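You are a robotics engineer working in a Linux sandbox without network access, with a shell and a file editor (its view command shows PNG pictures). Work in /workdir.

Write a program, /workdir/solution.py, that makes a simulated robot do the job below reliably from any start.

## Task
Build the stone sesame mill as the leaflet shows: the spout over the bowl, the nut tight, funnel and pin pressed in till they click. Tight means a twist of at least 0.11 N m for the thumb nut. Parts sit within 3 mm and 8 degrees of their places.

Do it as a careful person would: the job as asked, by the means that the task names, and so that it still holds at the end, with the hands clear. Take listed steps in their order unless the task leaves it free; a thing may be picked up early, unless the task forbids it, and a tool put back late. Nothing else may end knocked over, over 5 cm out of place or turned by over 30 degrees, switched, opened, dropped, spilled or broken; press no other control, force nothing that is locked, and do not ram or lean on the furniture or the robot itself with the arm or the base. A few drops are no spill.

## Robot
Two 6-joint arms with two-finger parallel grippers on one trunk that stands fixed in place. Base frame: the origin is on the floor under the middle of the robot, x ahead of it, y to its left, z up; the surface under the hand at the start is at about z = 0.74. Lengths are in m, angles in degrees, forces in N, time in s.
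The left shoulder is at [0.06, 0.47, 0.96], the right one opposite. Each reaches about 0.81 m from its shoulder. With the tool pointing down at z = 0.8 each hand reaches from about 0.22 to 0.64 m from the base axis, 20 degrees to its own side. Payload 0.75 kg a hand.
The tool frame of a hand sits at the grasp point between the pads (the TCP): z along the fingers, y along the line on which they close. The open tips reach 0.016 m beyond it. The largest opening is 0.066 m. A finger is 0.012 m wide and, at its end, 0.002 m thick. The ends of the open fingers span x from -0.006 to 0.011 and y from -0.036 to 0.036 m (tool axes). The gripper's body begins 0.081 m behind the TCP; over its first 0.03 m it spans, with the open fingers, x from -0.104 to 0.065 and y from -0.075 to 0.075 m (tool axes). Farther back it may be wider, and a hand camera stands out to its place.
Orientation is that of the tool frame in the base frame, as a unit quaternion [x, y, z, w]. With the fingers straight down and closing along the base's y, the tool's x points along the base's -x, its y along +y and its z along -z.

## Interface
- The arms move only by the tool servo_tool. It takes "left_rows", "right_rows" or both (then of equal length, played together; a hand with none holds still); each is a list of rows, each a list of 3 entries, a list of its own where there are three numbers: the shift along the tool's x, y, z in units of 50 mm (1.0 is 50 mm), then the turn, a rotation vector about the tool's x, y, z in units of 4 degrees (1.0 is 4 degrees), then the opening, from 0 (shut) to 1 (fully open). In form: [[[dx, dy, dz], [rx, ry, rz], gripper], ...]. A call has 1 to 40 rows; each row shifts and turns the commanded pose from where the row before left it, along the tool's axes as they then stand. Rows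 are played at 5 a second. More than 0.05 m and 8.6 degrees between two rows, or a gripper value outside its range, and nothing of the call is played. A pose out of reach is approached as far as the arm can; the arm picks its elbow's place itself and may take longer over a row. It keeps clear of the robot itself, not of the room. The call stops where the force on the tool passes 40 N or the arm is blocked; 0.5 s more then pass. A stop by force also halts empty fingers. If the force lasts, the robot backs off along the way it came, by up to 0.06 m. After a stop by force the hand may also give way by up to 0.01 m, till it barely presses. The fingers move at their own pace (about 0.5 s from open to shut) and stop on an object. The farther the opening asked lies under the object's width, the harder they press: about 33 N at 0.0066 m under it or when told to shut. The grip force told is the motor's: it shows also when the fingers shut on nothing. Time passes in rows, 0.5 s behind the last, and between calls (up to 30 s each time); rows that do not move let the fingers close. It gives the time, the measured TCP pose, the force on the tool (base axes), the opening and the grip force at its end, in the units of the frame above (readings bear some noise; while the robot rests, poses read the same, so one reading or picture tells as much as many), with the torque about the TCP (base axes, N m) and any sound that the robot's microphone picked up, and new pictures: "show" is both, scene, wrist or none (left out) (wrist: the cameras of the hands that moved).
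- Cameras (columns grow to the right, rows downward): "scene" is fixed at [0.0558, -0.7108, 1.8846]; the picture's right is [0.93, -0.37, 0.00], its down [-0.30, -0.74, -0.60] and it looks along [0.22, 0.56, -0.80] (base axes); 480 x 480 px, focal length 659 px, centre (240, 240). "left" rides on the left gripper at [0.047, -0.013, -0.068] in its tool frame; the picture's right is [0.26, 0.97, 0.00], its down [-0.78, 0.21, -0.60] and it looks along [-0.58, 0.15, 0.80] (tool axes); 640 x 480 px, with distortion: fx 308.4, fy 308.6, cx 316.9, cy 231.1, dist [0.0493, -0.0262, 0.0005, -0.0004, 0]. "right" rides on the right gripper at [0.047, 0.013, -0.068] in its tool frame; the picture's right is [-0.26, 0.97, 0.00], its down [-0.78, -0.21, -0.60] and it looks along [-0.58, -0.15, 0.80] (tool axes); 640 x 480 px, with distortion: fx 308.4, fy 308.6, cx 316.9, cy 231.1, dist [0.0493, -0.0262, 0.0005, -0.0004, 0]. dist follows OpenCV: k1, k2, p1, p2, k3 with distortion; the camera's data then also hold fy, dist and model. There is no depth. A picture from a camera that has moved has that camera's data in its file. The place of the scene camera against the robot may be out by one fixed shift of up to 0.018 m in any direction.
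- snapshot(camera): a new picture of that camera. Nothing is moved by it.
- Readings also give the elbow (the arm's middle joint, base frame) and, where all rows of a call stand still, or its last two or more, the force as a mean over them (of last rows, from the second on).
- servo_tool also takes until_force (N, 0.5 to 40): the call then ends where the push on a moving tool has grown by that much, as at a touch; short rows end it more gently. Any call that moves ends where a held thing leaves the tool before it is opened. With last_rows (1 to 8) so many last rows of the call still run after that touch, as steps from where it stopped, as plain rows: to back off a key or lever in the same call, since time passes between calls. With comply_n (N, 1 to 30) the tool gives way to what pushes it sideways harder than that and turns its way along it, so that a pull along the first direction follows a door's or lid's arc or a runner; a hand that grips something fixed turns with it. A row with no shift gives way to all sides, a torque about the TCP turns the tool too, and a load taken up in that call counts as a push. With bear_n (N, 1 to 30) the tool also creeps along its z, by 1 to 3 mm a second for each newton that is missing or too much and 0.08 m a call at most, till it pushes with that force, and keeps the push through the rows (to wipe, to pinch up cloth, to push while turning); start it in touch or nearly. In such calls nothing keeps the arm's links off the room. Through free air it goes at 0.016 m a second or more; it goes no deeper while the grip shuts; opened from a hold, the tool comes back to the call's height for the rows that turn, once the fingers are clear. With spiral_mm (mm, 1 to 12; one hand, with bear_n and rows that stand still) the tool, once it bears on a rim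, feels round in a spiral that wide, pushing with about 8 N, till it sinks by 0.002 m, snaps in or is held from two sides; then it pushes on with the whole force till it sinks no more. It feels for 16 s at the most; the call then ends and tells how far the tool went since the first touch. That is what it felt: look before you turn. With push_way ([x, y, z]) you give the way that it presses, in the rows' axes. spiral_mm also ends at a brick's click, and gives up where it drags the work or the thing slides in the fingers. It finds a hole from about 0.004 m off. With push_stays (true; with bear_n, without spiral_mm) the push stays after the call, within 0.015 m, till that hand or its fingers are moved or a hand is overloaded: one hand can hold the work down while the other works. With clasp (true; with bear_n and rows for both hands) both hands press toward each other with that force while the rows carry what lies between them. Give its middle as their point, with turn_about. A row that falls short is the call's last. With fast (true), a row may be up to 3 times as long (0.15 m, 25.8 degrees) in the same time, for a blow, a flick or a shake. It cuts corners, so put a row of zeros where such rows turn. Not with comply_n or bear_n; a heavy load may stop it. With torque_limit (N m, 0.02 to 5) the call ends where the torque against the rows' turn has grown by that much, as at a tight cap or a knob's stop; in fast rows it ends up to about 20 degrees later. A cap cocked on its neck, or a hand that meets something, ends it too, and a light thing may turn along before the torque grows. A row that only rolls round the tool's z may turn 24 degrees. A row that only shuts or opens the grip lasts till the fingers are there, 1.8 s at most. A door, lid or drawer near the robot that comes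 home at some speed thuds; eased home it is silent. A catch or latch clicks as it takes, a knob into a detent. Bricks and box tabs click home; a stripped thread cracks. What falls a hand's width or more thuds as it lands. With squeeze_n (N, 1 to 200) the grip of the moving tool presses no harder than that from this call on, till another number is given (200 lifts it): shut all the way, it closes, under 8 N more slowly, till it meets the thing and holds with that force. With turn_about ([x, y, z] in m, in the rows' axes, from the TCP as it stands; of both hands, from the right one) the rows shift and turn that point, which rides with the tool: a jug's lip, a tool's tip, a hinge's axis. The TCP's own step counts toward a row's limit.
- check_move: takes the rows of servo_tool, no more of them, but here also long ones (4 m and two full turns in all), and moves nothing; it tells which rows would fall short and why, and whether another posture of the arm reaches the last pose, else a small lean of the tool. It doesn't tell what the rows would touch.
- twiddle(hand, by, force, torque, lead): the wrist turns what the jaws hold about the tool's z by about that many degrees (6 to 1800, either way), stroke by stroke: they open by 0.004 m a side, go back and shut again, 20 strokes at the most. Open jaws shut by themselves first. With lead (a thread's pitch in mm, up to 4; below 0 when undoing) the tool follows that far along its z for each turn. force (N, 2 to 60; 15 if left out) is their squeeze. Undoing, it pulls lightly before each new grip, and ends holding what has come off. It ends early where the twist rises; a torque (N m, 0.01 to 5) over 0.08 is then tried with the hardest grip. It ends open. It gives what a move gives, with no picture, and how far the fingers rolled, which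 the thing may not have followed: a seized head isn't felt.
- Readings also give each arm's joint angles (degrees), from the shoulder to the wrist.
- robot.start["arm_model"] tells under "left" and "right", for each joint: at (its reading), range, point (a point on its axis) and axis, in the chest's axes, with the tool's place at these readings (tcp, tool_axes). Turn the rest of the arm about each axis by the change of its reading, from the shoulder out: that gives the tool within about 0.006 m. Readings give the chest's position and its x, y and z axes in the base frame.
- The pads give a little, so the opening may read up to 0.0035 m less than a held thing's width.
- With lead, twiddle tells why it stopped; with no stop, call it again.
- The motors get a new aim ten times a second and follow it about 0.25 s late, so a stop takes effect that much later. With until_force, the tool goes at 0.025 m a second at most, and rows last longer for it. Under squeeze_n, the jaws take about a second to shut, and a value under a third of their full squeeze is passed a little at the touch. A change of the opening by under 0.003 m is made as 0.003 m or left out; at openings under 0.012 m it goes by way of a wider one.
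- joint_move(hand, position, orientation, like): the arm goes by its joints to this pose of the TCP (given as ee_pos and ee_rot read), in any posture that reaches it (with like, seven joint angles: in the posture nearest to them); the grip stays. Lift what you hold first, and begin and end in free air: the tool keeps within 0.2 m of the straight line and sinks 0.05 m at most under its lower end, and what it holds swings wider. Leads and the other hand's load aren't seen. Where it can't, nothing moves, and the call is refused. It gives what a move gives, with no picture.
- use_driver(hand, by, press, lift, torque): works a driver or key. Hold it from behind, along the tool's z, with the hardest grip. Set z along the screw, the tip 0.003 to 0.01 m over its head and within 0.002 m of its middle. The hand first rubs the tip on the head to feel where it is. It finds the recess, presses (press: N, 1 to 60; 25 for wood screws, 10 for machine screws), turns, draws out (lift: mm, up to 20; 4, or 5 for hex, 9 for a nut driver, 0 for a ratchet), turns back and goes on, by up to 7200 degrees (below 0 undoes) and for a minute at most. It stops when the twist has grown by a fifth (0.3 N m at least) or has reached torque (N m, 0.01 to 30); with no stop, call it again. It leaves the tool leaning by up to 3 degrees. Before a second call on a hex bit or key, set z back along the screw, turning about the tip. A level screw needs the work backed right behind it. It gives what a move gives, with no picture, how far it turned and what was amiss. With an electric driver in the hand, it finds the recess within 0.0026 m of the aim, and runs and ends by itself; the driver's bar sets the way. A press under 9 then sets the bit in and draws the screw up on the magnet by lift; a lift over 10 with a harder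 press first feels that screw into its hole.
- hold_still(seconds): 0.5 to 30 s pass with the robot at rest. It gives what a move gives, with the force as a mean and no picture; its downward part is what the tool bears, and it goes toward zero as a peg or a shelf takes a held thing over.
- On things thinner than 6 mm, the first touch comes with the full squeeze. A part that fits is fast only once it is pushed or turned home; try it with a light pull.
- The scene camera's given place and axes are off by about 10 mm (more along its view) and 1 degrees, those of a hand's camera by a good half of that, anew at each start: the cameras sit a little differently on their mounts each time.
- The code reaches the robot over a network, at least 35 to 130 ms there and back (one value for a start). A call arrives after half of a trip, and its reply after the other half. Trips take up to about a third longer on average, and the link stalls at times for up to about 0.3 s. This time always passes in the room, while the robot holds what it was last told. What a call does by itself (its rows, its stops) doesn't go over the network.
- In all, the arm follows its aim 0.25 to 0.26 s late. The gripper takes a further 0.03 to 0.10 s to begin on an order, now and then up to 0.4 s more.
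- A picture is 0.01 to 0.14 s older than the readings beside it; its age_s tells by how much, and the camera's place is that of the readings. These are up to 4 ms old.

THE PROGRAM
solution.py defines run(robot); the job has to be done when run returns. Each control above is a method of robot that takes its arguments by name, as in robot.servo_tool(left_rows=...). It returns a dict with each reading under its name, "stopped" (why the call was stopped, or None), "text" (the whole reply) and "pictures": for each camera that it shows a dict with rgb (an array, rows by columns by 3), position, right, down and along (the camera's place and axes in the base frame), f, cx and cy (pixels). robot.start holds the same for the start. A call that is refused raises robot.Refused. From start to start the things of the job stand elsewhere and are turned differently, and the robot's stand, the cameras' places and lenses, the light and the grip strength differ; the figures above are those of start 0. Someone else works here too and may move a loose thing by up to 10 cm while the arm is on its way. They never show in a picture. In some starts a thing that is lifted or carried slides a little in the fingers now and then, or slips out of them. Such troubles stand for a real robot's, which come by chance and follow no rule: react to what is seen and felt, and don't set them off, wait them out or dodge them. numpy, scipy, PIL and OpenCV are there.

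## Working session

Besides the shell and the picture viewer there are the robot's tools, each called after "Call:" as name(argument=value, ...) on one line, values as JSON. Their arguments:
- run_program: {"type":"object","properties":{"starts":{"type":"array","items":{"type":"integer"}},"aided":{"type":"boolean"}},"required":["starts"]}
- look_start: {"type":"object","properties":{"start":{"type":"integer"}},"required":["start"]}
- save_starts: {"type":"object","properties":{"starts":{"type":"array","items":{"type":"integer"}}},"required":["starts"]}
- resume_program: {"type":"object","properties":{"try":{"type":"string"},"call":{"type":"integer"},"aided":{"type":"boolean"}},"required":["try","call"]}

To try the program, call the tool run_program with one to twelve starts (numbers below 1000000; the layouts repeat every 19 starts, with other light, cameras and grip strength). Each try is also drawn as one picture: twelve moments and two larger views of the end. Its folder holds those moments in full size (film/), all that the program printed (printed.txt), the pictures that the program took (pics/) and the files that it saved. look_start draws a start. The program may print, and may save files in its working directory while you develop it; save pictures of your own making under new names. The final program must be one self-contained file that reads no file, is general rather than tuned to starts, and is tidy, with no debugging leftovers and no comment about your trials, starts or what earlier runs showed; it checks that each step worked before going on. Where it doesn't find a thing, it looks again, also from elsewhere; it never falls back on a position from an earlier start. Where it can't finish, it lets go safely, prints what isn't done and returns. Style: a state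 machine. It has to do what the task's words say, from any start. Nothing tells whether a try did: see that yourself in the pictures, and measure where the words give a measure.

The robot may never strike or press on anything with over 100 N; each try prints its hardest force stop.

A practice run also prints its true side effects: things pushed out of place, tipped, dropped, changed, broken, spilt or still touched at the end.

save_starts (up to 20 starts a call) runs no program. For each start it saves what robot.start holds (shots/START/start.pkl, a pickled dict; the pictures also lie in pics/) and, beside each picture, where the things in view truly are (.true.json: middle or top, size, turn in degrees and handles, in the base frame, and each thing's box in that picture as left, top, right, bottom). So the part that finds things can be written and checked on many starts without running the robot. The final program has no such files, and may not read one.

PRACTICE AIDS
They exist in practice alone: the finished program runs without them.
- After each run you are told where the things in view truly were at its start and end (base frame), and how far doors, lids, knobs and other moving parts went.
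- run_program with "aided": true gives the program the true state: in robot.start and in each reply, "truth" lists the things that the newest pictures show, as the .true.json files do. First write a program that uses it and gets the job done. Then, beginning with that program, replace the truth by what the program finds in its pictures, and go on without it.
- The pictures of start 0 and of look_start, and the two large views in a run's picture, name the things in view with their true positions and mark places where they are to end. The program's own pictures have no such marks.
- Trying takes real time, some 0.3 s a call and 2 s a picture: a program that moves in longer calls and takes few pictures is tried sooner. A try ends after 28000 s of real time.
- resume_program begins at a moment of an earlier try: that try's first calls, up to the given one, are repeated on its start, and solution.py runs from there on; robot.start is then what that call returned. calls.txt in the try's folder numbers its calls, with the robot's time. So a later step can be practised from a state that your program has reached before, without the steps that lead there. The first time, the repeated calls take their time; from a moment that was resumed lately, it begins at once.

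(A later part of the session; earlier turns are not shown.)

```bash
cd /workdir; wc -l src/*.py w/dev.py; cat src/80_build.py
```

```text
   29 src/00_head.py
  131 src/10_geom.py
  140 src/20_arm.py
   82 src/30_view.py
  114 src/35_calib.py
  108 src/40_shape.py
   72 src/42_parts.py
  129 src/45_fit.py
  194 src/50_find.py
  120 src/55_scene.py
  220 src/60_plan.py
  116 src/70_work.py
  386 src/80_build.py
   82 w/dev.py
 1923 total
# ---------------------------------------------------------------- the job

@dataclass(frozen=True)
class Seat:
    """Where a part belongs: on which thing and how far along that one's x and z. From `entry` above that place
    it slides on, and its opening catches within `play` (all in mm)."""
    on: Kind
    x: float
    z: float
    entry: float
    play: float


# In the leaflet's order. The base's x, and the runner's once it is on, point toward the bowl.
SEATS = {bowl: Seat(base, 110, 22, 4, 2.5), pan: Seat(base, 0, 66, 106, 3.5), bed: Seat(base, 0, 80, 92, 3.5),
         runner: Seat(base, 0, 104, 68, 3.2), collar: Seat(runner, 0, 42, 26, 3.0), nut: Seat(runner, 0, 54, 14, 1.8),
         funnel: Seat(runner, -36, 16.3, 12, 1.8), pin: Seat(runner, 36, 16.1, 12, 1.8), grip: Seat(pin, 0, 16, 40, 2.2)}
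THREAD_PITCH, TIGHT = 1.25 * MM, 0.11
# Where to try in turn, in units of a seat's play: along the hand camera's line of sight and across it.
PROBES = [(0, 0), (0, 0), (1, 0), (-1, 0), (0, 1), (0, -1), (2, 0), (-2, 0), (1, 1), (-1, -1), (1, -1), (-1, 1)]


class State(Enum):
    SURVEY = auto()
    FIND_MILL = auto()
    CHOOSE = auto()
    LOCATE = auto()
    PLAN = auto()
    AIM = auto()
    PICK = auto()
    CARRY = auto()
    ENTER = auto()
    LOWER = auto()
    PRESS = auto()
    RELEASE = auto()
    ALIGN = auto()
    TIGHTEN = auto()
    VERIFY = auto()
    RECOVER = auto()
    FINISH = auto()


class Builder(Worker):
    """The state machine. Each state is the method of its name and returns the next state."""

    def __init__(self, robot):
        super().__init__(robot)
        self.robot, self.built, self.troubles, self.mill_moved = robot, [], 0, False
        self.kind = self.move = None
        self.alignments = 0

    def run(self, state=State.SURVEY):
        while state is not None:
            plog(state.name, self.kind.name if self.kind else '', 'n', self.robot.n, 't %.0f' % (time.time() - T0))  # DEV
            checkpoint(self, state)  # DEV
            try:
                state = getattr(self, state.name.lower())()
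            except (Trouble, self.robot.Refused) as trouble:
                plog('TROUBLE', trouble)  # DEV
                self.troubles += 1
                state = None if state is State.FINISH else State.RECOVER

    # ---- helpers

    def seat(self, kind):
        seat = SEATS[kind]
        return self.scene.poses[seat.on] @ upright([seat.x * MM, 0, seat.z * MM])

    def turned_by(self, kind):
        """How far a part is turned about the vertical from the way it belongs."""
        return wrapped(bearing(self.seat(kind).R.T @ self.scene.poses[kind].R[:, 0]), kind.period)

    def shift_mill(self, kind, pose):
        """Puts one piece of the mill at a pose in the scene, and with it the rest. The runner turns by itself."""
        poses, pieces = self.scene.poses, [base] + self.built
        change = pose @ poses[kind].inverse()
        for piece in pieces:
            rides = kind is base or (kind is runner and pieces.index(piece) >= pieces.index(runner))
            poses[piece] = change @ poses[piece] if rides else poses[piece].moved(pose.p - poses[kind].p if piece is not kind else 0)
        poses[kind] = pose

    def find_base(self, views):
        """Finds the base in pictures of the whole table; returns close ones of it."""
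        self.scene.poses.setdefault(base, upright([0, 0, 0]))
        fit = Finder(views, {}).find(base, self.scene.table)
        if fit is None:
            raise Trouble("the base isn't found")
        self.shift_mill(base, fit.pose)
        spindle = fit.pose.place([0, 0, 0.11])
        return [view for arm in self.arms[::-1] for view in self.look(arm, spindle, 0.19, [(-35, 15), (0, 32), (35, 15)])]

    def watch_mill(self):
        """Whether the idle hand's camera still shows the base in its place."""
        fit = self.refit(base, [self.partner(self.move.arm).snapshot()], freedom(3, 1, 0.2, 2))
        self.mill_moved = not convincing(base, fit) or np.linalg.norm(fit.pose.p - self.scene.poses[base].p) > 6 * MM
        return not self.mill_moved

    def holding(self):
        return self.move is not None and self.move.held is not None and self.move.arm.width > 4 * MM

    def check_hold(self):
        """Measures how the part lies in the fingers, where it may have slid."""
        arm, taken = self.move.arm, self.move.taken
        if not self.holding():
            raise Trouble(f"the {self.kind.name} has left the fingers")
        view = arm.snapshot()

        def fit_from(guess, slide, tip, searches):
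            spread = np.diag(np.r_[np.array([slide, 0.8, slide]) * MM, np.radians([0.8, tip, 0.8])])
            return fit_shape(self.kind.shape, guess, [(view, arm.camera_mount())], np.c_[spread, np.r_[0, 0, 0, 0.04 * guess.axis]], (), searches)

        fit, slid = fit_from(taken, 0.8, 1.5, 1), fit_from(taken, 4, 9, 2)
        plog('   in hand sup %.2f/%.2f' % (fit.support, slid.support), (taken.p * 1e3).round(1), 'moved', ((fit.pose.p - taken.p) * 1e3).round(1), turn_of(fit.pose.R @ taken.R.T).round(1), 'wide', ((slid.pose.p - taken.p) * 1e3).round(1), turn_of(slid.pose.R @ taken.R.T).round(1), 'w %.1f' % (arm.width * 1e3))  # DEV
        if slid.support > fit.support + 0.08:
            self.move.taken, fit = slid.pose, slid
        KEEP.append((self.kind, view.tool @ fit.pose, [view]))  # DEV
        self.move.held = fit.pose

    def height(self):
        """How far the held part is above its goal."""
        return ((self.move.arm.pose @ self.move.held).p - self.move.goal.p)[2]

    def above(self, height):
        """The tool pose that holds the part so far above its goal."""
        return self.move.goal.moved(height * UP) @ self.move.held.inverse()

    def wiggle(self, height):
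        """Rocks the part about its axis and round a small circle while leading it down to a height."""
        phases = np.linspace(0, 2 * np.pi, 25)
        sways = [upright(about_z(np.degrees(3 * phase)) @ [1.5 * MM * np.sin(phase / 2), 0, height], 4 * np.sin(2 * phase))
                 for phase in phases]
        self.move.arm.follow([self.move.arm.joints_for(self.move.goal @ sway @ self.move.held.inverse()) for sway in sways])

    def reach_for(self, arm, grasp):
        """Brings the open fingers round the part where it sits on the mill."""
        kind, arm.opening = self.kind, HOLDS[self.kind].opening
        self.travel(arm, arm.joints_for((self.scene.poses[kind] @ grasp).moved(0.04 * UP)))
        fit = self.refit(kind, [arm.snapshot()], freedom(1, 1.5, 0.1, 0.1))
        if not convincing(kind, fit):
            raise Trouble(f"the {kind.name} isn't where it was")
        self.scene.poses[kind] = fit.pose
        arm.come_down(fit.pose @ grasp, 1.8 * MM)

    def let_go(self, arm, rise=0.04):
        arm.load = 0.0
        arm.grip(max(HOLDS[self.kind].opening, arm.opening))
        arm.glide(arm.pose.moved(rise * UP), rest=0)

    def put_aside(self):
        """Changes the move so that it ends where the part was taken, or on free ground."""
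        origin = self.scene.poses[self.kind]
        places = itertools.chain([origin] * int(self.scene.hover(self.kind, origin) < 5 * MM), self.planner.stopovers(self.kind))
        move = next(filter(None, (self.planner.leaving(self.kind, self.move, place) for place in places)), None)
        self.move = replace(move or replace(self.move, goal=origin), to_seat=False)
        return State.CARRY

    # ---- states

    def survey(self):
        """Calibrates the arms from pictures of the table and finds the things on it."""
        scene, views = self.scene, self.overview()
        calibrate(self.arms, views, 10)
        miss, _ = calibrate(self.arms, views, 0.7)
        if miss > 0.6:
            raise Trouble("the pictures don't agree with each other")
        for arm in self.arms:
            arm.cast = colour_cast([view for view in views if view.arm is arm])
        scene.map_table(Mosaic(views, TABLE_TOP, CELL))
        close = self.find_base(views)
        _, marks = calibrate(self.arms, views + close, 0.7)
        self.shift_mill(base, self.refit(base, close, freedom(2, 2, 0.3, 1), 2).pose)
        scene.map_clutter(marks)
        dumpviews('survey.pkl', self.arms, views + close, points=marks)  # DEV
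        finder = Finder(views, {})
        for kind in FIXED[1:] + LOOSE:
            finder.boards = scene.boards
            fit = finder.find(kind, scene.room_for(kind))
            plog('   find', kind.name, finder.log, TRUTH.get(TN.get(kind), {}).get('centre'))  # DEV
            if fit is not None:
                scene.poses[kind] = squared(kind, fit.pose)
        return State.CHOOSE

    def find_mill(self):
        close = self.find_base(self.overview())
        fit = self.refit(base, close, freedom(2, 1, 0.2, 1), 2)
        if not convincing(base, fit):
            raise Trouble("the base isn't found")
        self.shift_mill(base, fit.pose)
        self.mill_moved = False
        return State.CHOOSE

    def choose(self):
        self.kind, self.move = next((kind for kind in SEATS if kind not in self.built), None), None
        return State.FINISH if self.kind is None else State.FIND_MILL if self.mill_moved else State.LOCATE

    def locate(self):
        """Finds out just how the part lies, wherever it has got to."""
        kind, last = self.kind, self.scene.poses.get(self.kind)
        pose = last and self.inspect(kind, last, self.move and self.move.arm)
        if pose is None:
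            self.scene.poses.pop(kind, None)
            pose = self.search(kind, last and middle_of(kind, last))
        if pose is None:
            raise Trouble(f"the {kind.name} isn't found")
        self.scene.poses[kind] = pose
        return State.PLAN

    def plan(self):
        """Chooses arm and grasp. An arm grasps best what it has seen itself."""
        again, self.move = self.move is not None, self.planner.move(self.kind, self.seat(self.kind))
        if self.move is None:
            raise Trouble(f"no grasp takes the {self.kind.name} to its place")
        plog('   move %.1f' % self.move.worth, self.move.arm.side, self.move.to_seat, 'lean %.0f' % angle_between(self.move.grasp.axis, -UP), (self.move.grasp.p * 1e3).round(1))  # DEV
        if self.close_ups[0].arm is not self.move.arm and not again:
            return State.LOCATE
        return State.AIM if self.move.to_seat else State.PICK

    def aim(self):
        """Measures the seat with the camera of the hand that will bring the part."""
        kind, move, carrier = self.kind, self.move, SEATS[self.kind].on
        spin = self.seat(kind).inverse() @ move.goal
        fit = self.refit(carrier, self.look_at(move.arm, carrier, self.scene.poses[carrier], 18),
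                         freedom(2, 1, 0.2, 4 if carrier is runner else 1), 2)
        if not convincing(carrier, fit):
            self.mill_moved = True
            raise Trouble(f"the {carrier.name} isn't where it was")
        self.shift_mill(carrier, fit.pose)
        move.goal = self.seat(kind) @ spin
        return State.PICK

    def pick(self):
        kind, move, hold = self.kind, self.move, HOLDS[self.kind]
        arm, pose = move.arm, self.scene.poses[kind]
        rise, arm.opening = self.planner.rise(kind, pose), hold.opening
        self.travel(arm, arm.joints_for((pose @ move.grasp).moved((rise + 0.012) * UP)))
        if not self.watch_mill():
            return State.CHOOSE
        arm.glide((pose @ move.grasp).moved(0.032 * UP))
        arm.learn(0.55)
        view = arm.snapshot()
        fit = self.refit(kind, [view], freedom(1.5, 0.7, 0.5, 1))
        if not convincing(kind, fit) or np.linalg.norm(fit.pose.p - pose.p) > 4 * MM:
            return State.LOCATE
        views = [view] + [seen for seen in self.close_ups if seen.arm is arm and np.linalg.norm(fit.pose.p - pose.p) < 2 * MM]
        tool = self.refit(kind, views, freedom(1.5, 0.7, 0.5, 2)).pose @ move.grasp
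        arm.come_down(tool, 1.8 * MM)
        view = arm.snapshot()
        taken = view.tool.inverse() @ self.refit(kind, [view] + views, freedom(1.5, 0.7, 0.5, 2)).pose
        arm.grip(0.0, hold.squeeze)
        st(arm, 'shut')  # DEV
        if not max(hold.width - 8 * MM, 4 * MM) < arm.width < hold.width + 4 * MM:
            raise Trouble(f"the fingers missed the {kind.name}")
        move.held = move.taken = taken.moved([0, -taken.place(move.grasp.p * UP)[1], 0])
        arm.load = hold.weight
        arm.glide(tool.moved(rise * UP), rest=2)
        self.check_hold()
        return State.CARRY

    def carry(self):
        """Brings the part over its goal."""
        kind, arm = self.kind, self.move.arm
        rise = self.planner.rise(kind, self.move.goal) + 0.008
        self.travel(arm, arm.joints_for(self.above(rise)), kind, self.move.held)
        st(arm, 'over')  # DEV
        self.check_hold()
        if not self.move.to_seat:
            return State.LOWER
        return State.ENTER if self.watch_mill() else self.put_aside()

    def enter(self):
        """Feels for the seat's opening, a little to one side after another, till the part slides on."""
        kind, move, arm = self.kind, self.move, self.move.arm
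        entry, play, goal = SEATS[kind].entry * MM, SEATS[kind].play * MM, move.goal
        sight = about_z(bearing(goal.p - (arm.pose @ arm.camera_mount()).p))
        for along, across in PROBES:
            move.goal = goal.moved(sight @ [along * play, across * play, 0])
            arm.come_down(self.above(entry + 5 * MM), 0.7 * play)
            arm.glide(self.above(max(entry - 8 * MM, -3 * MM)), step=0.003, push=1.5)
            st(arm, 'probe %d %d h %.1f' % (along, across, self.height() * 1e3))  # DEV
            if self.height() < max(entry - 3.8 * MM, 1.5 * MM):
                return State.RELEASE if kind is nut else State.PRESS if HOLDS[kind].pressed else State.LOWER
            if HOLDS[kind].pressed and along == 0: truth_rel(self, [kind])  # DEV
            arm.glide(self.above(entry + 0.03))
            self.check_hold()
        move.goal = goal
        raise Trouble(f"the {kind.name} doesn't go on")

    def lower(self):
        """Leads the part down till it rests, rocking it where it catches."""
        arm, stuck = self.move.arm, 0
        while self.height() > (3 if stuck else 1) * MM and stuck < 3:
            before = self.height()
            if stuck and self.move.to_seat:
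                self.wiggle(max(before - 0.016, -0.008))
            else:
                arm.glide(self.above(max(before - 0.022, -0.005)), step=0.004)
            stuck = stuck + 1 if before - self.height() < 2 * MM else 0
            st(arm, 'h %.1f stuck %d' % (self.height() * 1e3, stuck))  # DEV
        return State.RELEASE

    def press(self):
        arm, clicks = self.move.arm, self.move.arm.clicks
        for push in (4, 7, 10, 14, 18, 22, 26, 30):
            arm.glide(self.above(self.height() - 1 * MM), push=push)
            st(arm, 'push %d h %.1f' % (push, self.height() * 1e3))  # DEV
            if arm.clicks > clicks:
                break
        truth_rel(self, [self.kind])  # DEV
        return State.RELEASE

    def release(self):
        kind, move, arm = self.kind, self.move, self.move.arm
        self.scene.poses[kind] = (self.seat(kind) if move.to_seat else move.goal).moved(max(self.height(), 0) * UP)
        arm.load = 0.0
        arm.relax(self.above(self.height() - 1 * MM))
        st(arm, 'eased')  # DEV
        move.held = None
        self.let_go(arm, self.planner.rise(kind, move.goal))
        return State.CHOOSE if not move.to_seat else State.TIGHTEN if kind is nut else State.VERIFY

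    def align(self):
        """Turns the runner by its boss till its holes are in line with the bowl."""
        arm, run = self.planner.stroke(runner)
        grasp, error = run[len(run.p) // 2], self.turned_by(runner)
        self.reach_for(arm, grasp)
        arm.grip(0.0, 20)
        arm.glide(self.scene.poses[runner] @ upright([0, 0, 0], -error) @ grasp, twist=-0.06 * np.sign(error))
        st(arm, 'aligned')  # DEV
        self.let_go(arm)
        return State.VERIFY

    def tighten(self):
        """Runs the nut down stroke by stroke, lightly till the thread has caught, till it takes the twist asked for.

        The twist is what the hand reads beyond the friction of the same stroke with the nut running free.
        """
        arm, run = self.planner.stroke(nut)
        self.move.arm, turns = arm, (len(run.p) - 1) / len(HEADINGS)
        self.reach_for(arm, run[0])
        plog('   stroke', arm.side, len(run.p))  # DEV
        free, twists = [], [0.0]
        for number in range(int(11 / turns)):
            pose, seen = self.scene.poses[nut], self.refit(nut, [arm.snapshot()], freedom(0.3, 1.2, 0.1, 0.1))
            if not convincing(nut, seen):
                raise Trouble("the thumb nut isn't on the spindle")
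            pose = pose.moved(0.4 * (seen.pose.p - pose.p) * UP)
            height, postures = (pose.p - self.seat(nut).p)[2], list(arm.joints_for(pose @ run))
            if number:
                arm.grip(0.0, 8 if height > 5.5 * MM else 30)
            arm.follow(postures, push=1.5)
            reading = arm.reply[arm.side + "_moment"][2]
            free += [reading] * int(not number or height > 2 * MM)
            twists.append(reading - np.median(free))
            st(arm, 'stroke %d h %.2f twist %.2f yaw %s' % (number, height * 1e3, twists[-1], TRUTH.get('thumb nut', {}).get('yaw')))  # DEV
            if height < 2.5 * MM and min(twists[-2:]) > 1.15 * TIGHT:
                self.let_go(arm)
                return State.VERIFY
            arm.grip(HOLDS[nut].opening)
            self.scene.poses[nut] = pose.moved(-THREAD_PITCH * turns * UP)
            arm.follow(postures[::-1])
            arm.learn(0.4)
        raise Trouble("the thumb nut doesn't come tight")

    def verify(self):
        kind, seat = self.kind, self.seat(self.kind)
        self.scene.poses[kind] = seat
        views = self.look_at(self.move.arm, kind, seat, 25)
        fit = self.refit(kind, views, freedom(1.5, 3, 1.5, 3), 2)
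        truth_rel(self, [kind, runner] if kind in (nut, funnel, pin, grip) else [kind])  # DEV
        if not convincing(kind, fit) or np.linalg.norm(fit.pose.p - seat.p) > 3.5 * MM:
            raise Trouble(f"the {kind.name} isn't in its place")
        if kind is runner:
            self.scene.poses[kind] = seat @ upright([0, 0, 0], bearing(seat.R.T @ fit.pose.R[:, 0]))
            self.alignments += 1
            if abs(self.turned_by(runner)) > 2 and self.alignments < 4:
                return State.ALIGN
        self.built.append(kind)
        return State.CHOOSE

    def recover(self):
        return None

    def finish(self):
        for arm in self.arms:
            self.park(arm)
        truth_rel(self, list(SEATS))  # DEV
```

```bash
cd /workdir; cat src/70_work.py src/60_plan.py
```

```text
# ---------------------------------------------------------------- moving about and looking

# Survey poses of the left hand: x, y, heading, lean and sideways tilt. The right hand's are their mirror images.
SURVEY = [(0.34, 0.19, -15, -20, 5), (0.37, 0.12, 65, -15, 20), (0.49, 0.07, 45, -25, 20), (0.51, 0.25, -80, -15, 0),
          (0.47, 0.52, -90, -20, -15), (0.32, 0.5, -85, -25, -10), (0.4, 0.55, -20, -25, 15), (0.36, 0.45, -10, -25, -20),
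          (0.31, 0.44, 20, -15, 25)]
SURVEY_POSTURES = [inverse("left", Pose(np.array([x, y, 1.0]), leaning(heading, lean) @ turn([tilt, 0, 0])))
                   for x, y, heading, lean, tilt in SURVEY]
# An idle hand waits here, out of the way and facing the middle of the table.
PARKED = inverse("left", Pose(np.array([0.27, 0.4, 1.04]), leaning(-58, 28)))


def convincing(kind, fit):
    """Small shapes find chance edges more easily than large ones."""
    return fit.support > (0.22 if kind.shape.radius > 0.025 else 0.33)


class Worker:
    """Moves the arms through free air and keeps the scene up to date from their cameras."""

    def __init__(self, robot):
        self.arms = [Arm(robot, side) for side in ("left", "right")]
        self.scene = Scene()
        self.planner = Planner(self.arms, self.scene)
        self.close_ups = []

    def partner(self, arm):
        return self.arms[1 - self.arms.index(arm)]

    def nearest(self, point):
        return min(self.arms, key=lambda arm: np.linalg.norm(SHOULDER[arm.side] - point))

    def go(self, arm, posture, kind=None, held=None):
        """Moves an arm to a posture, with a part of this kind in its fingers if one is given."""
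        cloud = hand_cloud(max(arm.opening, arm.width))
        if kind:
            cloud = np.vstack([cloud, np.pad(held.place(kind.shape.points), ((0, 0), (0, 1)))])
        if arm.adrift:
            arm.anchor()
        arm.follow(self.planner.route(arm, posture, cloud, self.scene.supposing(kind, None), 0.6 if kind else 1.0), rest=2)
        arm.learn()

    def park(self, arm):
        if np.abs(arm.goal - PARKED * MIRROR[arm.side]).max() > 1:
            arm.opening = FULL_OPENING
            self.go(arm, PARKED * MIRROR[arm.side])

    def travel(self, arm, posture, kind=None, held=None):
        self.park(self.partner(arm))
        self.go(arm, posture, kind, held)

    def look(self, arm, target, distance, wishes):
        views, arm.opening = [], FULL_OPENING
        for tool in self.planner.vantages(arm, target, distance, wishes):
            self.travel(arm, arm.joints_for(tool))
            views.append(arm.snapshot())
        return views

    def look_at(self, arm, kind, pose, lean):
        return self.look(arm, middle_of(kind, pose), 0.11 + 1.2 * kind.shape.radius, [(-35, lean), (35, lean)])

    def overview(self):
        views = []
        for arm, postures in zip(self.arms, (SURVEY_POSTURES, SURVEY_POSTURES[::-1])):
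            arm.opening = FULL_OPENING
            for posture in postures:
                self.travel(arm, posture * MIRROR[arm.side])
                views.append(arm.snapshot())
        return views

    def others(self, kind, pose):
        """The things that may hide part of one at this pose."""
        return [(other.shape, place) for other, place in self.scene.poses.items()
                if other is not kind and other.shape.radius and np.linalg.norm((place.p - pose.p)[:2]) < 0.15]

    def refit(self, kind, views, spread, searches=1):
        pose = self.scene.poses[kind]
        fit = fit_shape(kind.shape, pose, in_room(views), spread, self.others(kind, pose), searches)
        plog('   refit', kind.name, 'sup %.2f n %d' % (fit.support, fit.count), 'moved', ((fit.pose.p - pose.p) * 1e3).round(1), turn_of(fit.pose.R @ pose.R.T).round(1))  # DEV
        KEEP.append((kind, fit.pose, views))  # DEV
        return fit

    def inspect(self, kind, guess, arm=None):
        """Takes a close look at a loose thing; its pose, or None if it isn't there."""
        self.close_ups = self.look_at(arm or self.nearest(guess.p), kind, guess, 5)
        if not self.close_ups:
            return None
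        fit = fit_resting(kind, guess, in_room(self.close_ups), self.others(kind, guess))
        plog('   inspect', kind.name, self.close_ups[0].arm.side, 'sup %.2f' % fit.support, 'moved', ((middle_of(kind, fit.pose) - middle_of(kind, guess)) * 1e3).round(1), 'tilt %.0f' % angle_between(fit.pose.axis, UP), 'yaw %.1f' % bearing(fit.pose.R[:, 0]), 'hover %.1f' % (1e3 * self.scene.hover(kind, fit.pose)), middle_of(kind, fit.pose).round(4), TRUTH.get(TN[kind], {}).get('centre'), TRUTH.get(TN[kind], {}).get('yaw'))  # DEV
        KEEP.append((kind, fit.pose, self.close_ups))  # DEV
        return squared(kind, fit.pose) if convincing(kind, fit) else None

    def seek(self, kind, views, allowed):
        """Looks closely at the likeliest places of a loose thing in the views, till it is found."""
        finder, allowed = Finder(views, self.scene.boards), allowed & self.scene.room_for(kind)
        for _ in range(3):
            fit = finder.find(kind, allowed)
            plog('   seek', kind.name, finder.log)  # DEV
            if fit is None:
                return None
            pose = self.inspect(kind, fit.pose)
            if pose is not None:
                return pose
            allowed = allowed & (self.scene.distances(middle_of(kind, fit.pose)) > 0.025)
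        return None

    def search(self, kind, near=None):
        """Finds a loose thing that isn't where it was: first round about, then on the whole table."""
        pose = None
        if near is not None:
            spot = np.r_[near[:2], TABLE_TOP]
            views = self.look(self.nearest(spot), spot, 0.26, [(-50, 0), (0, -15), (50, 0), (0, 20)])
            pose = self.seek(kind, views, self.scene.distances(spot) < 0.16) if views else None
        return pose or self.seek(kind, self.overview(), self.scene.table)


# ---------------------------------------------------------------- planning grasps and views

HEADINGS = np.arange(0, 360, 10)
PAD_MIDDLE = 3 * MM
SIGHT = unit([-0.42, 0.0, 0.91])


def box_points(x0, x1, half_width, z0, z1):
    axes = [np.linspace(a, b, int(abs(b - a) / 14) + 2) for a, b in ((x0, x1), (-half_width, half_width), (z0, z1))]
    x, y, z = (grid.ravel() for grid in np.meshgrid(*axes))
    return np.c_[x, y, z][(x == x0) | (x == x1) | (np.abs(y) == half_width) | (z == z0)]


# The gripper's rail, its camera, the bracket opposite the camera and the wrist.
BODY = np.vstack([box_points(-20, 20, 76, -70, -97), box_points(20, 67, 28, -66, -90), box_points(-110, -30, 27, -93, -120)]
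                 + [ring(45, z, count=10) for z in (-130, -170, -210)]) * MM


def hand_cloud(width):
    """Points on the fingers and the gripper's body, each with the room that it needs."""
    corners = finger_corners(width, np.array([16.5, 13, 9, 4, -1, -7, -13, -20, -28, -36, -44, -53, -62]))
    corners[..., 1] = np.clip(corners[..., 1], -width / 2 - 0.033, width / 2 + 0.033)
    fingers = np.concatenate([corners, (corners + corners[:, :, [1, 3, 0, 2]]) / 2], 2).reshape(-1, 3)
    return np.vstack([np.c_[fingers, 1 * MM + 0.06 * (16.5 * MM - fingers[:, 2])], np.c_[BODY, np.full(len(BODY), 7 * MM)]])


@dataclass(frozen=True)
class Hold:
    """How a part is held: with the fingers closing across its axis on a band of this width.

    `spots` pair a height on its axis with the tool z that meets it, in mm, the best first;
    `leans` are the angles between axis and fingers; `squeeze` and `weight` are in N.
    """
    width: float
    spots: tuple
    leans: tuple
    squeeze: float
    weight: float = 0.0
    pressed: bool = False

    @property
    def opening(self):
        return min(self.width + 0.011, FULL_OPENING)

    @cached_property
    def grasps(self):
        """Tool poses in the part's frame, by style and heading."""
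        return Pose(*(np.concatenate(part) for part in zip(*(
            (UP * height * MM - leaning(HEADINGS, lean) @ [PAD_MIDDLE, 0, depth * MM], leaning(HEADINGS, lean))
            for height, depth in self.spots for lean in self.leans))))

    @cached_property
    def drawbacks(self):
        """What speaks against each style."""
        return np.array([0.1 * rank + 0.004 * abs(lean) + 0.1 * (lean < 0) for rank in range(len(self.spots)) for lean in self.leans])


STEEP = (0, 10, 20, 28, 35, 40, 45, 50, 55, 60, -15, -28)
FLAT = STEEP + (66, 73, -40, -48, -56)
ANY = FLAT + (85, 100, 115, -70, -90, -110)
HOLDS = {
    bowl: Hold(0.058, ((32, 4), (32, 8)), STEEP, 20, 0.6),
    pan: Hold(0.0396, ((11.5, 14), (13, 14)), STEEP, 200, 2.5),
    bed: Hold(0.0302, ((32, 13), (33.5, 13)), STEEP, 200, 5.0),
    runner: Hold(0.040, ((36.5, 12), (38.5, 12)), STEEP, 200, 6.0),
    collar: Hold(0.026, ((8, 13), (9.5, 13)), STEEP, 20),
    nut: Hold(0.030, ((10, 11), (12, 13)), STEEP, 20),
    funnel: Hold(0.0334, ((38, 9), (38, 12.5)), ANY, 20, pressed=True),
    pin: Hold(0.010, ((30, 12.5), (34, 14.5), (44, 13.5), (24, 13.5), (6, 13)), ANY, 200, pressed=True),
    grip: Hold(0.0222, ((33, 8), (36, 12)), FLAT, 20),
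}


@dataclass
class Move:
    """One carrying of a part. `grasp` is the tool in the part's frame; `taken` and `held` are the part in the
    tool's frame, as the fingers shut on it and as it was last seen."""
    worth: float
    arm: Arm
    grasp: Pose
    goal: Pose
    to_seat: bool = True
    taken: Pose = None
    held: Pose = None


def squared(kind, pose):
    """A round part's pose, turned about its own axis so that its y is level."""
    if kind.period:
        return pose
    return Pose(pose.p, about_z(bearing(pose.axis)) @ about_y(angle_between(pose.axis, UP)))


def spins(kind):
    """The turns about its axis that leave a part as it was."""
    return np.arange(0, 360, kind.period or 10)


class Planner:
    def __init__(self, arms, scene):
        self.arms, self.scene = arms, scene

    def rise(self, kind, pose):
        """How far a part has to be lifted from a pose to be free of all beneath it."""
        points, rest = pose.place(kind.shape.points), self.scene.supposing(kind, None)
        blocked = [lift for lift in np.arange(0.03, 0.16, 0.004) if rest.gaps(points + lift * UP).min() < 0.014]
        return max(blocked, default=0.03) + 0.004

    def merits(self, kind, pose, grasps, opening):
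        """How well each arm can take or leave a part at a pose with each grasp; below 0 where it can't.

        A stretched elbow mistakes its own friction for force, the more so under load.
        """
        hold, rise, hover = HOLDS[kind], self.rise(kind, pose), self.scene.hover(kind, pose)
        pose = pose.moved(-hover * UP) if abs(hover) < 4 * MM else pose
        tools, reach = pose @ grasps, []
        for arm in self.arms:
            low, high = arm.joints_for(tools), arm.joints_for(tools.moved(rise * UP))
            ease = np.minimum(np.minimum(joint_margin(low), joint_margin(high)) / 15,
                              (np.minimum(low, high)[:, 2] - JOINT_LOW[2]) / (25 + 5 * hold.weight))
            ease = np.where(np.abs(low - high).max(1) < 50, np.minimum(ease, 1), -1)
            if hold.pressed and hover > 0.05:
                ease[ease > 0] /= [1 + np.sum((arm.give(q, push=20) / 7) ** 2) for q in low[ease > 0]]
            reach.append(ease)
        reach = np.array(reach)
        room = np.where(reach.max(0) > 0, 2.5 * MM, -1.0)
        there, gone, wide = self.scene.supposing(kind, pose), self.scene.supposing(kind, None), hand_cloud(opening)
        for scene, cloud, lift in ((there, wide[:16], 0.0), (there, wide[::7], 0.0), (there, wide, 0.0), (there, wide, 0.01),
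                                   (there, wide, 0.025), (gone, hand_cloud(hold.width)[:-len(BODY)], 0.0)):
            chosen = np.flatnonzero(room > 0)
            if len(chosen):
                room[chosen] = np.minimum(room[chosen], scene.clearance(tools[chosen].moved(lift * UP), cloud))
        return np.where((room > 0) & (reach > 0), 1 + np.sqrt(np.abs(room) / (2.5 * MM)) + np.sqrt(np.abs(reach)), -9)

    def options(self, kind, pose):
        """The merits of a part's usual grasps, by arm, style and heading."""
        return self.merits(kind, pose, HOLDS[kind].grasps, HOLDS[kind].opening).reshape(2, -1, len(HEADINGS))

    def pair(self, kind, taking, leaving, goal):
        """The best move to a goal, given the options at both ends."""
        leaving = np.stack([np.roll(leaving, -spin // 10, 2) for spin in spins(kind)], -1)
        worth = taking[..., None] + leaving - HOLDS[kind].drawbacks[:, None, None]
        arm, style, heading, k = np.unravel_index(worth.argmax(), worth.shape)
        return Move(worth.max(), self.arms[arm], HOLDS[kind].grasps[style * len(HEADINGS) + heading],
                    goal @ upright([0, 0, 0], spins(kind)[k]))

    def stopovers(self, kind):
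        """Poses in which a part can be put down for a while."""
        for x, y, _ in self.scene.free_spots(kind):
            for heading in range(0, kind.period or (360 if kind.tilts[0] else 1), 60):
                pose = resting(kind, about_z(heading) @ about_y(kind.tilts[0]), x, y)
                pose = pose.moved(-self.scene.hover(kind, pose) * UP)
                if self.scene.supposing(kind, None).gaps(pose.moved(0.01 * UP).place(kind.shape.points)).min() > 7 * MM:
                    yield pose

    def move(self, kind, seat):
        """The next move of a part: to its seat, or else to a stopover from which that can be done."""
        taking, leaving = self.options(kind, self.scene.poses[kind]), self.options(kind, seat)
        best = self.pair(kind, taking, leaving, seat)
        for stopover in self.stopovers(kind) if taking.max() > 0 and leaving.max() > 0 else ():
            if best.worth > (3.6 if best.to_seat else 4.2):
                break
            there = self.options(kind, stopover)
            first = self.pair(kind, taking, there, stopover)
            worth = min(first.worth, self.pair(kind, there, leaving, seat).worth - 0.8)
            best = max(best, replace(first, worth=worth, to_seat=False), key=lambda move: move.worth)
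        return best if best.worth > 0 else None

    def leaving(self, kind, move, goal):
        """The move changed to end at a goal, for the part as it now lies in the hand, or None."""
        turns = spins(kind)
        grasps = Pose(np.zeros((len(turns), 3)), about_z(turns)) @ move.held.inverse()
        merits = self.merits(kind, goal, grasps, HOLDS[kind].opening)[self.arms.index(move.arm)] - 0.004 * np.abs(wrapped(turns))
        return replace(move, goal=goal @ upright([0, 0, 0], turns[merits.argmax()])) if merits.max() > 0 else None

    def stroke(self, kind):
        """The arm and the run of tool poses, in the part's frame, that turn it farthest clockwise."""
        pose, grasps, count = self.scene.poses[kind], HOLDS[kind].grasps, len(HEADINGS)
        runs = []
        for arm, options in zip(self.arms, self.options(kind, pose)):
            postures = arm.joints_for(pose @ grasps)
            for style, first in np.argwhere(options > 2.2):
                run = style * count + (first - np.arange(13)) % count
                good = (options.ravel()[run] > 2.2) & (np.abs(np.diff(postures[run], axis=0, prepend=postures[run[:1]])).max(1) < 25)
                run = run[:np.argmin(np.r_[good, False])]
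                runs.append((len(run) + 6 * (options.ravel()[run].min() - HOLDS[kind].drawbacks[style]), arm, grasps[run]))
        if not runs:
            raise Trouble(f"no hand can turn the {kind.name}")
        return max(runs, key=lambda run: run[0])[1:]

    def vantages(self, arm, target, distance, wishes):
        """For each wished heading (from the arm's own) and lean, the nearest free tool pose that shows the target."""
        headings, leans, scales = (grid.ravel() for grid in np.meshgrid(np.arange(-90, 91, 10), np.arange(-25, 56, 5), [1, 1.25, 1.6]))
        axes = leaning(bearing(target - SHOULDER[arm.side]) + headings, leans)
        tools = Pose(target - (axes @ (CAMERA_PLACE[arm.side] + distance * scales[:, None] * SIGHT)[..., None])[..., 0], axes)
        postures = arm.joints_for(tools)
        free = np.flatnonzero((joint_margin(postures) > 3) & (postures[:, 2] > 30))
        free = free[self.scene.clearance(tools[free], hand_cloud(FULL_OPENING)) > 0.018]
        chosen = [free[np.argmin(np.hypot(headings[free] - heading, leans[free] - lean) + 50 * scales[free])]
                  for heading, lean in wishes if len(free)]
        return [tools[k] for k in dict.fromkeys(chosen)]

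    def route(self, arm, end, cloud, scene, pace=1.0):
        """Postures that ease from the present one to another, arching over whatever stands between."""
        count = int(1.3 * len(arm.between(arm.goal, end)) / pace) + 2
        shares = (1 - np.cos(np.linspace(0, np.pi, count + 1)))[:, None] / 2
        arch, best = np.sqrt(np.abs(np.sin(np.pi * shares))) * [0, -1, 0, 0, 0, 0], None
        for height in (0, 2, 4, 7, 10, 14, 19, 25):
            postures = arm.goal + shares * (end - arm.goal) + height * arch
            tools = arm.tool_at(postures)
            room = scene.clearance(tools, cloud)
            gone = [np.linalg.norm(tools.p - tools.p[k], axis=1) for k in (0, -1)]
            spare = (room - np.minimum(0.02, np.minimum(room[0] + 0.1 * gone[0], room[-1] + 0.1 * gone[1]))).min()
            if best is None or spare > best[0]:
                best = spare, postures[1:]
            if spare > -2 * MM:
                break
        return best[1]
```

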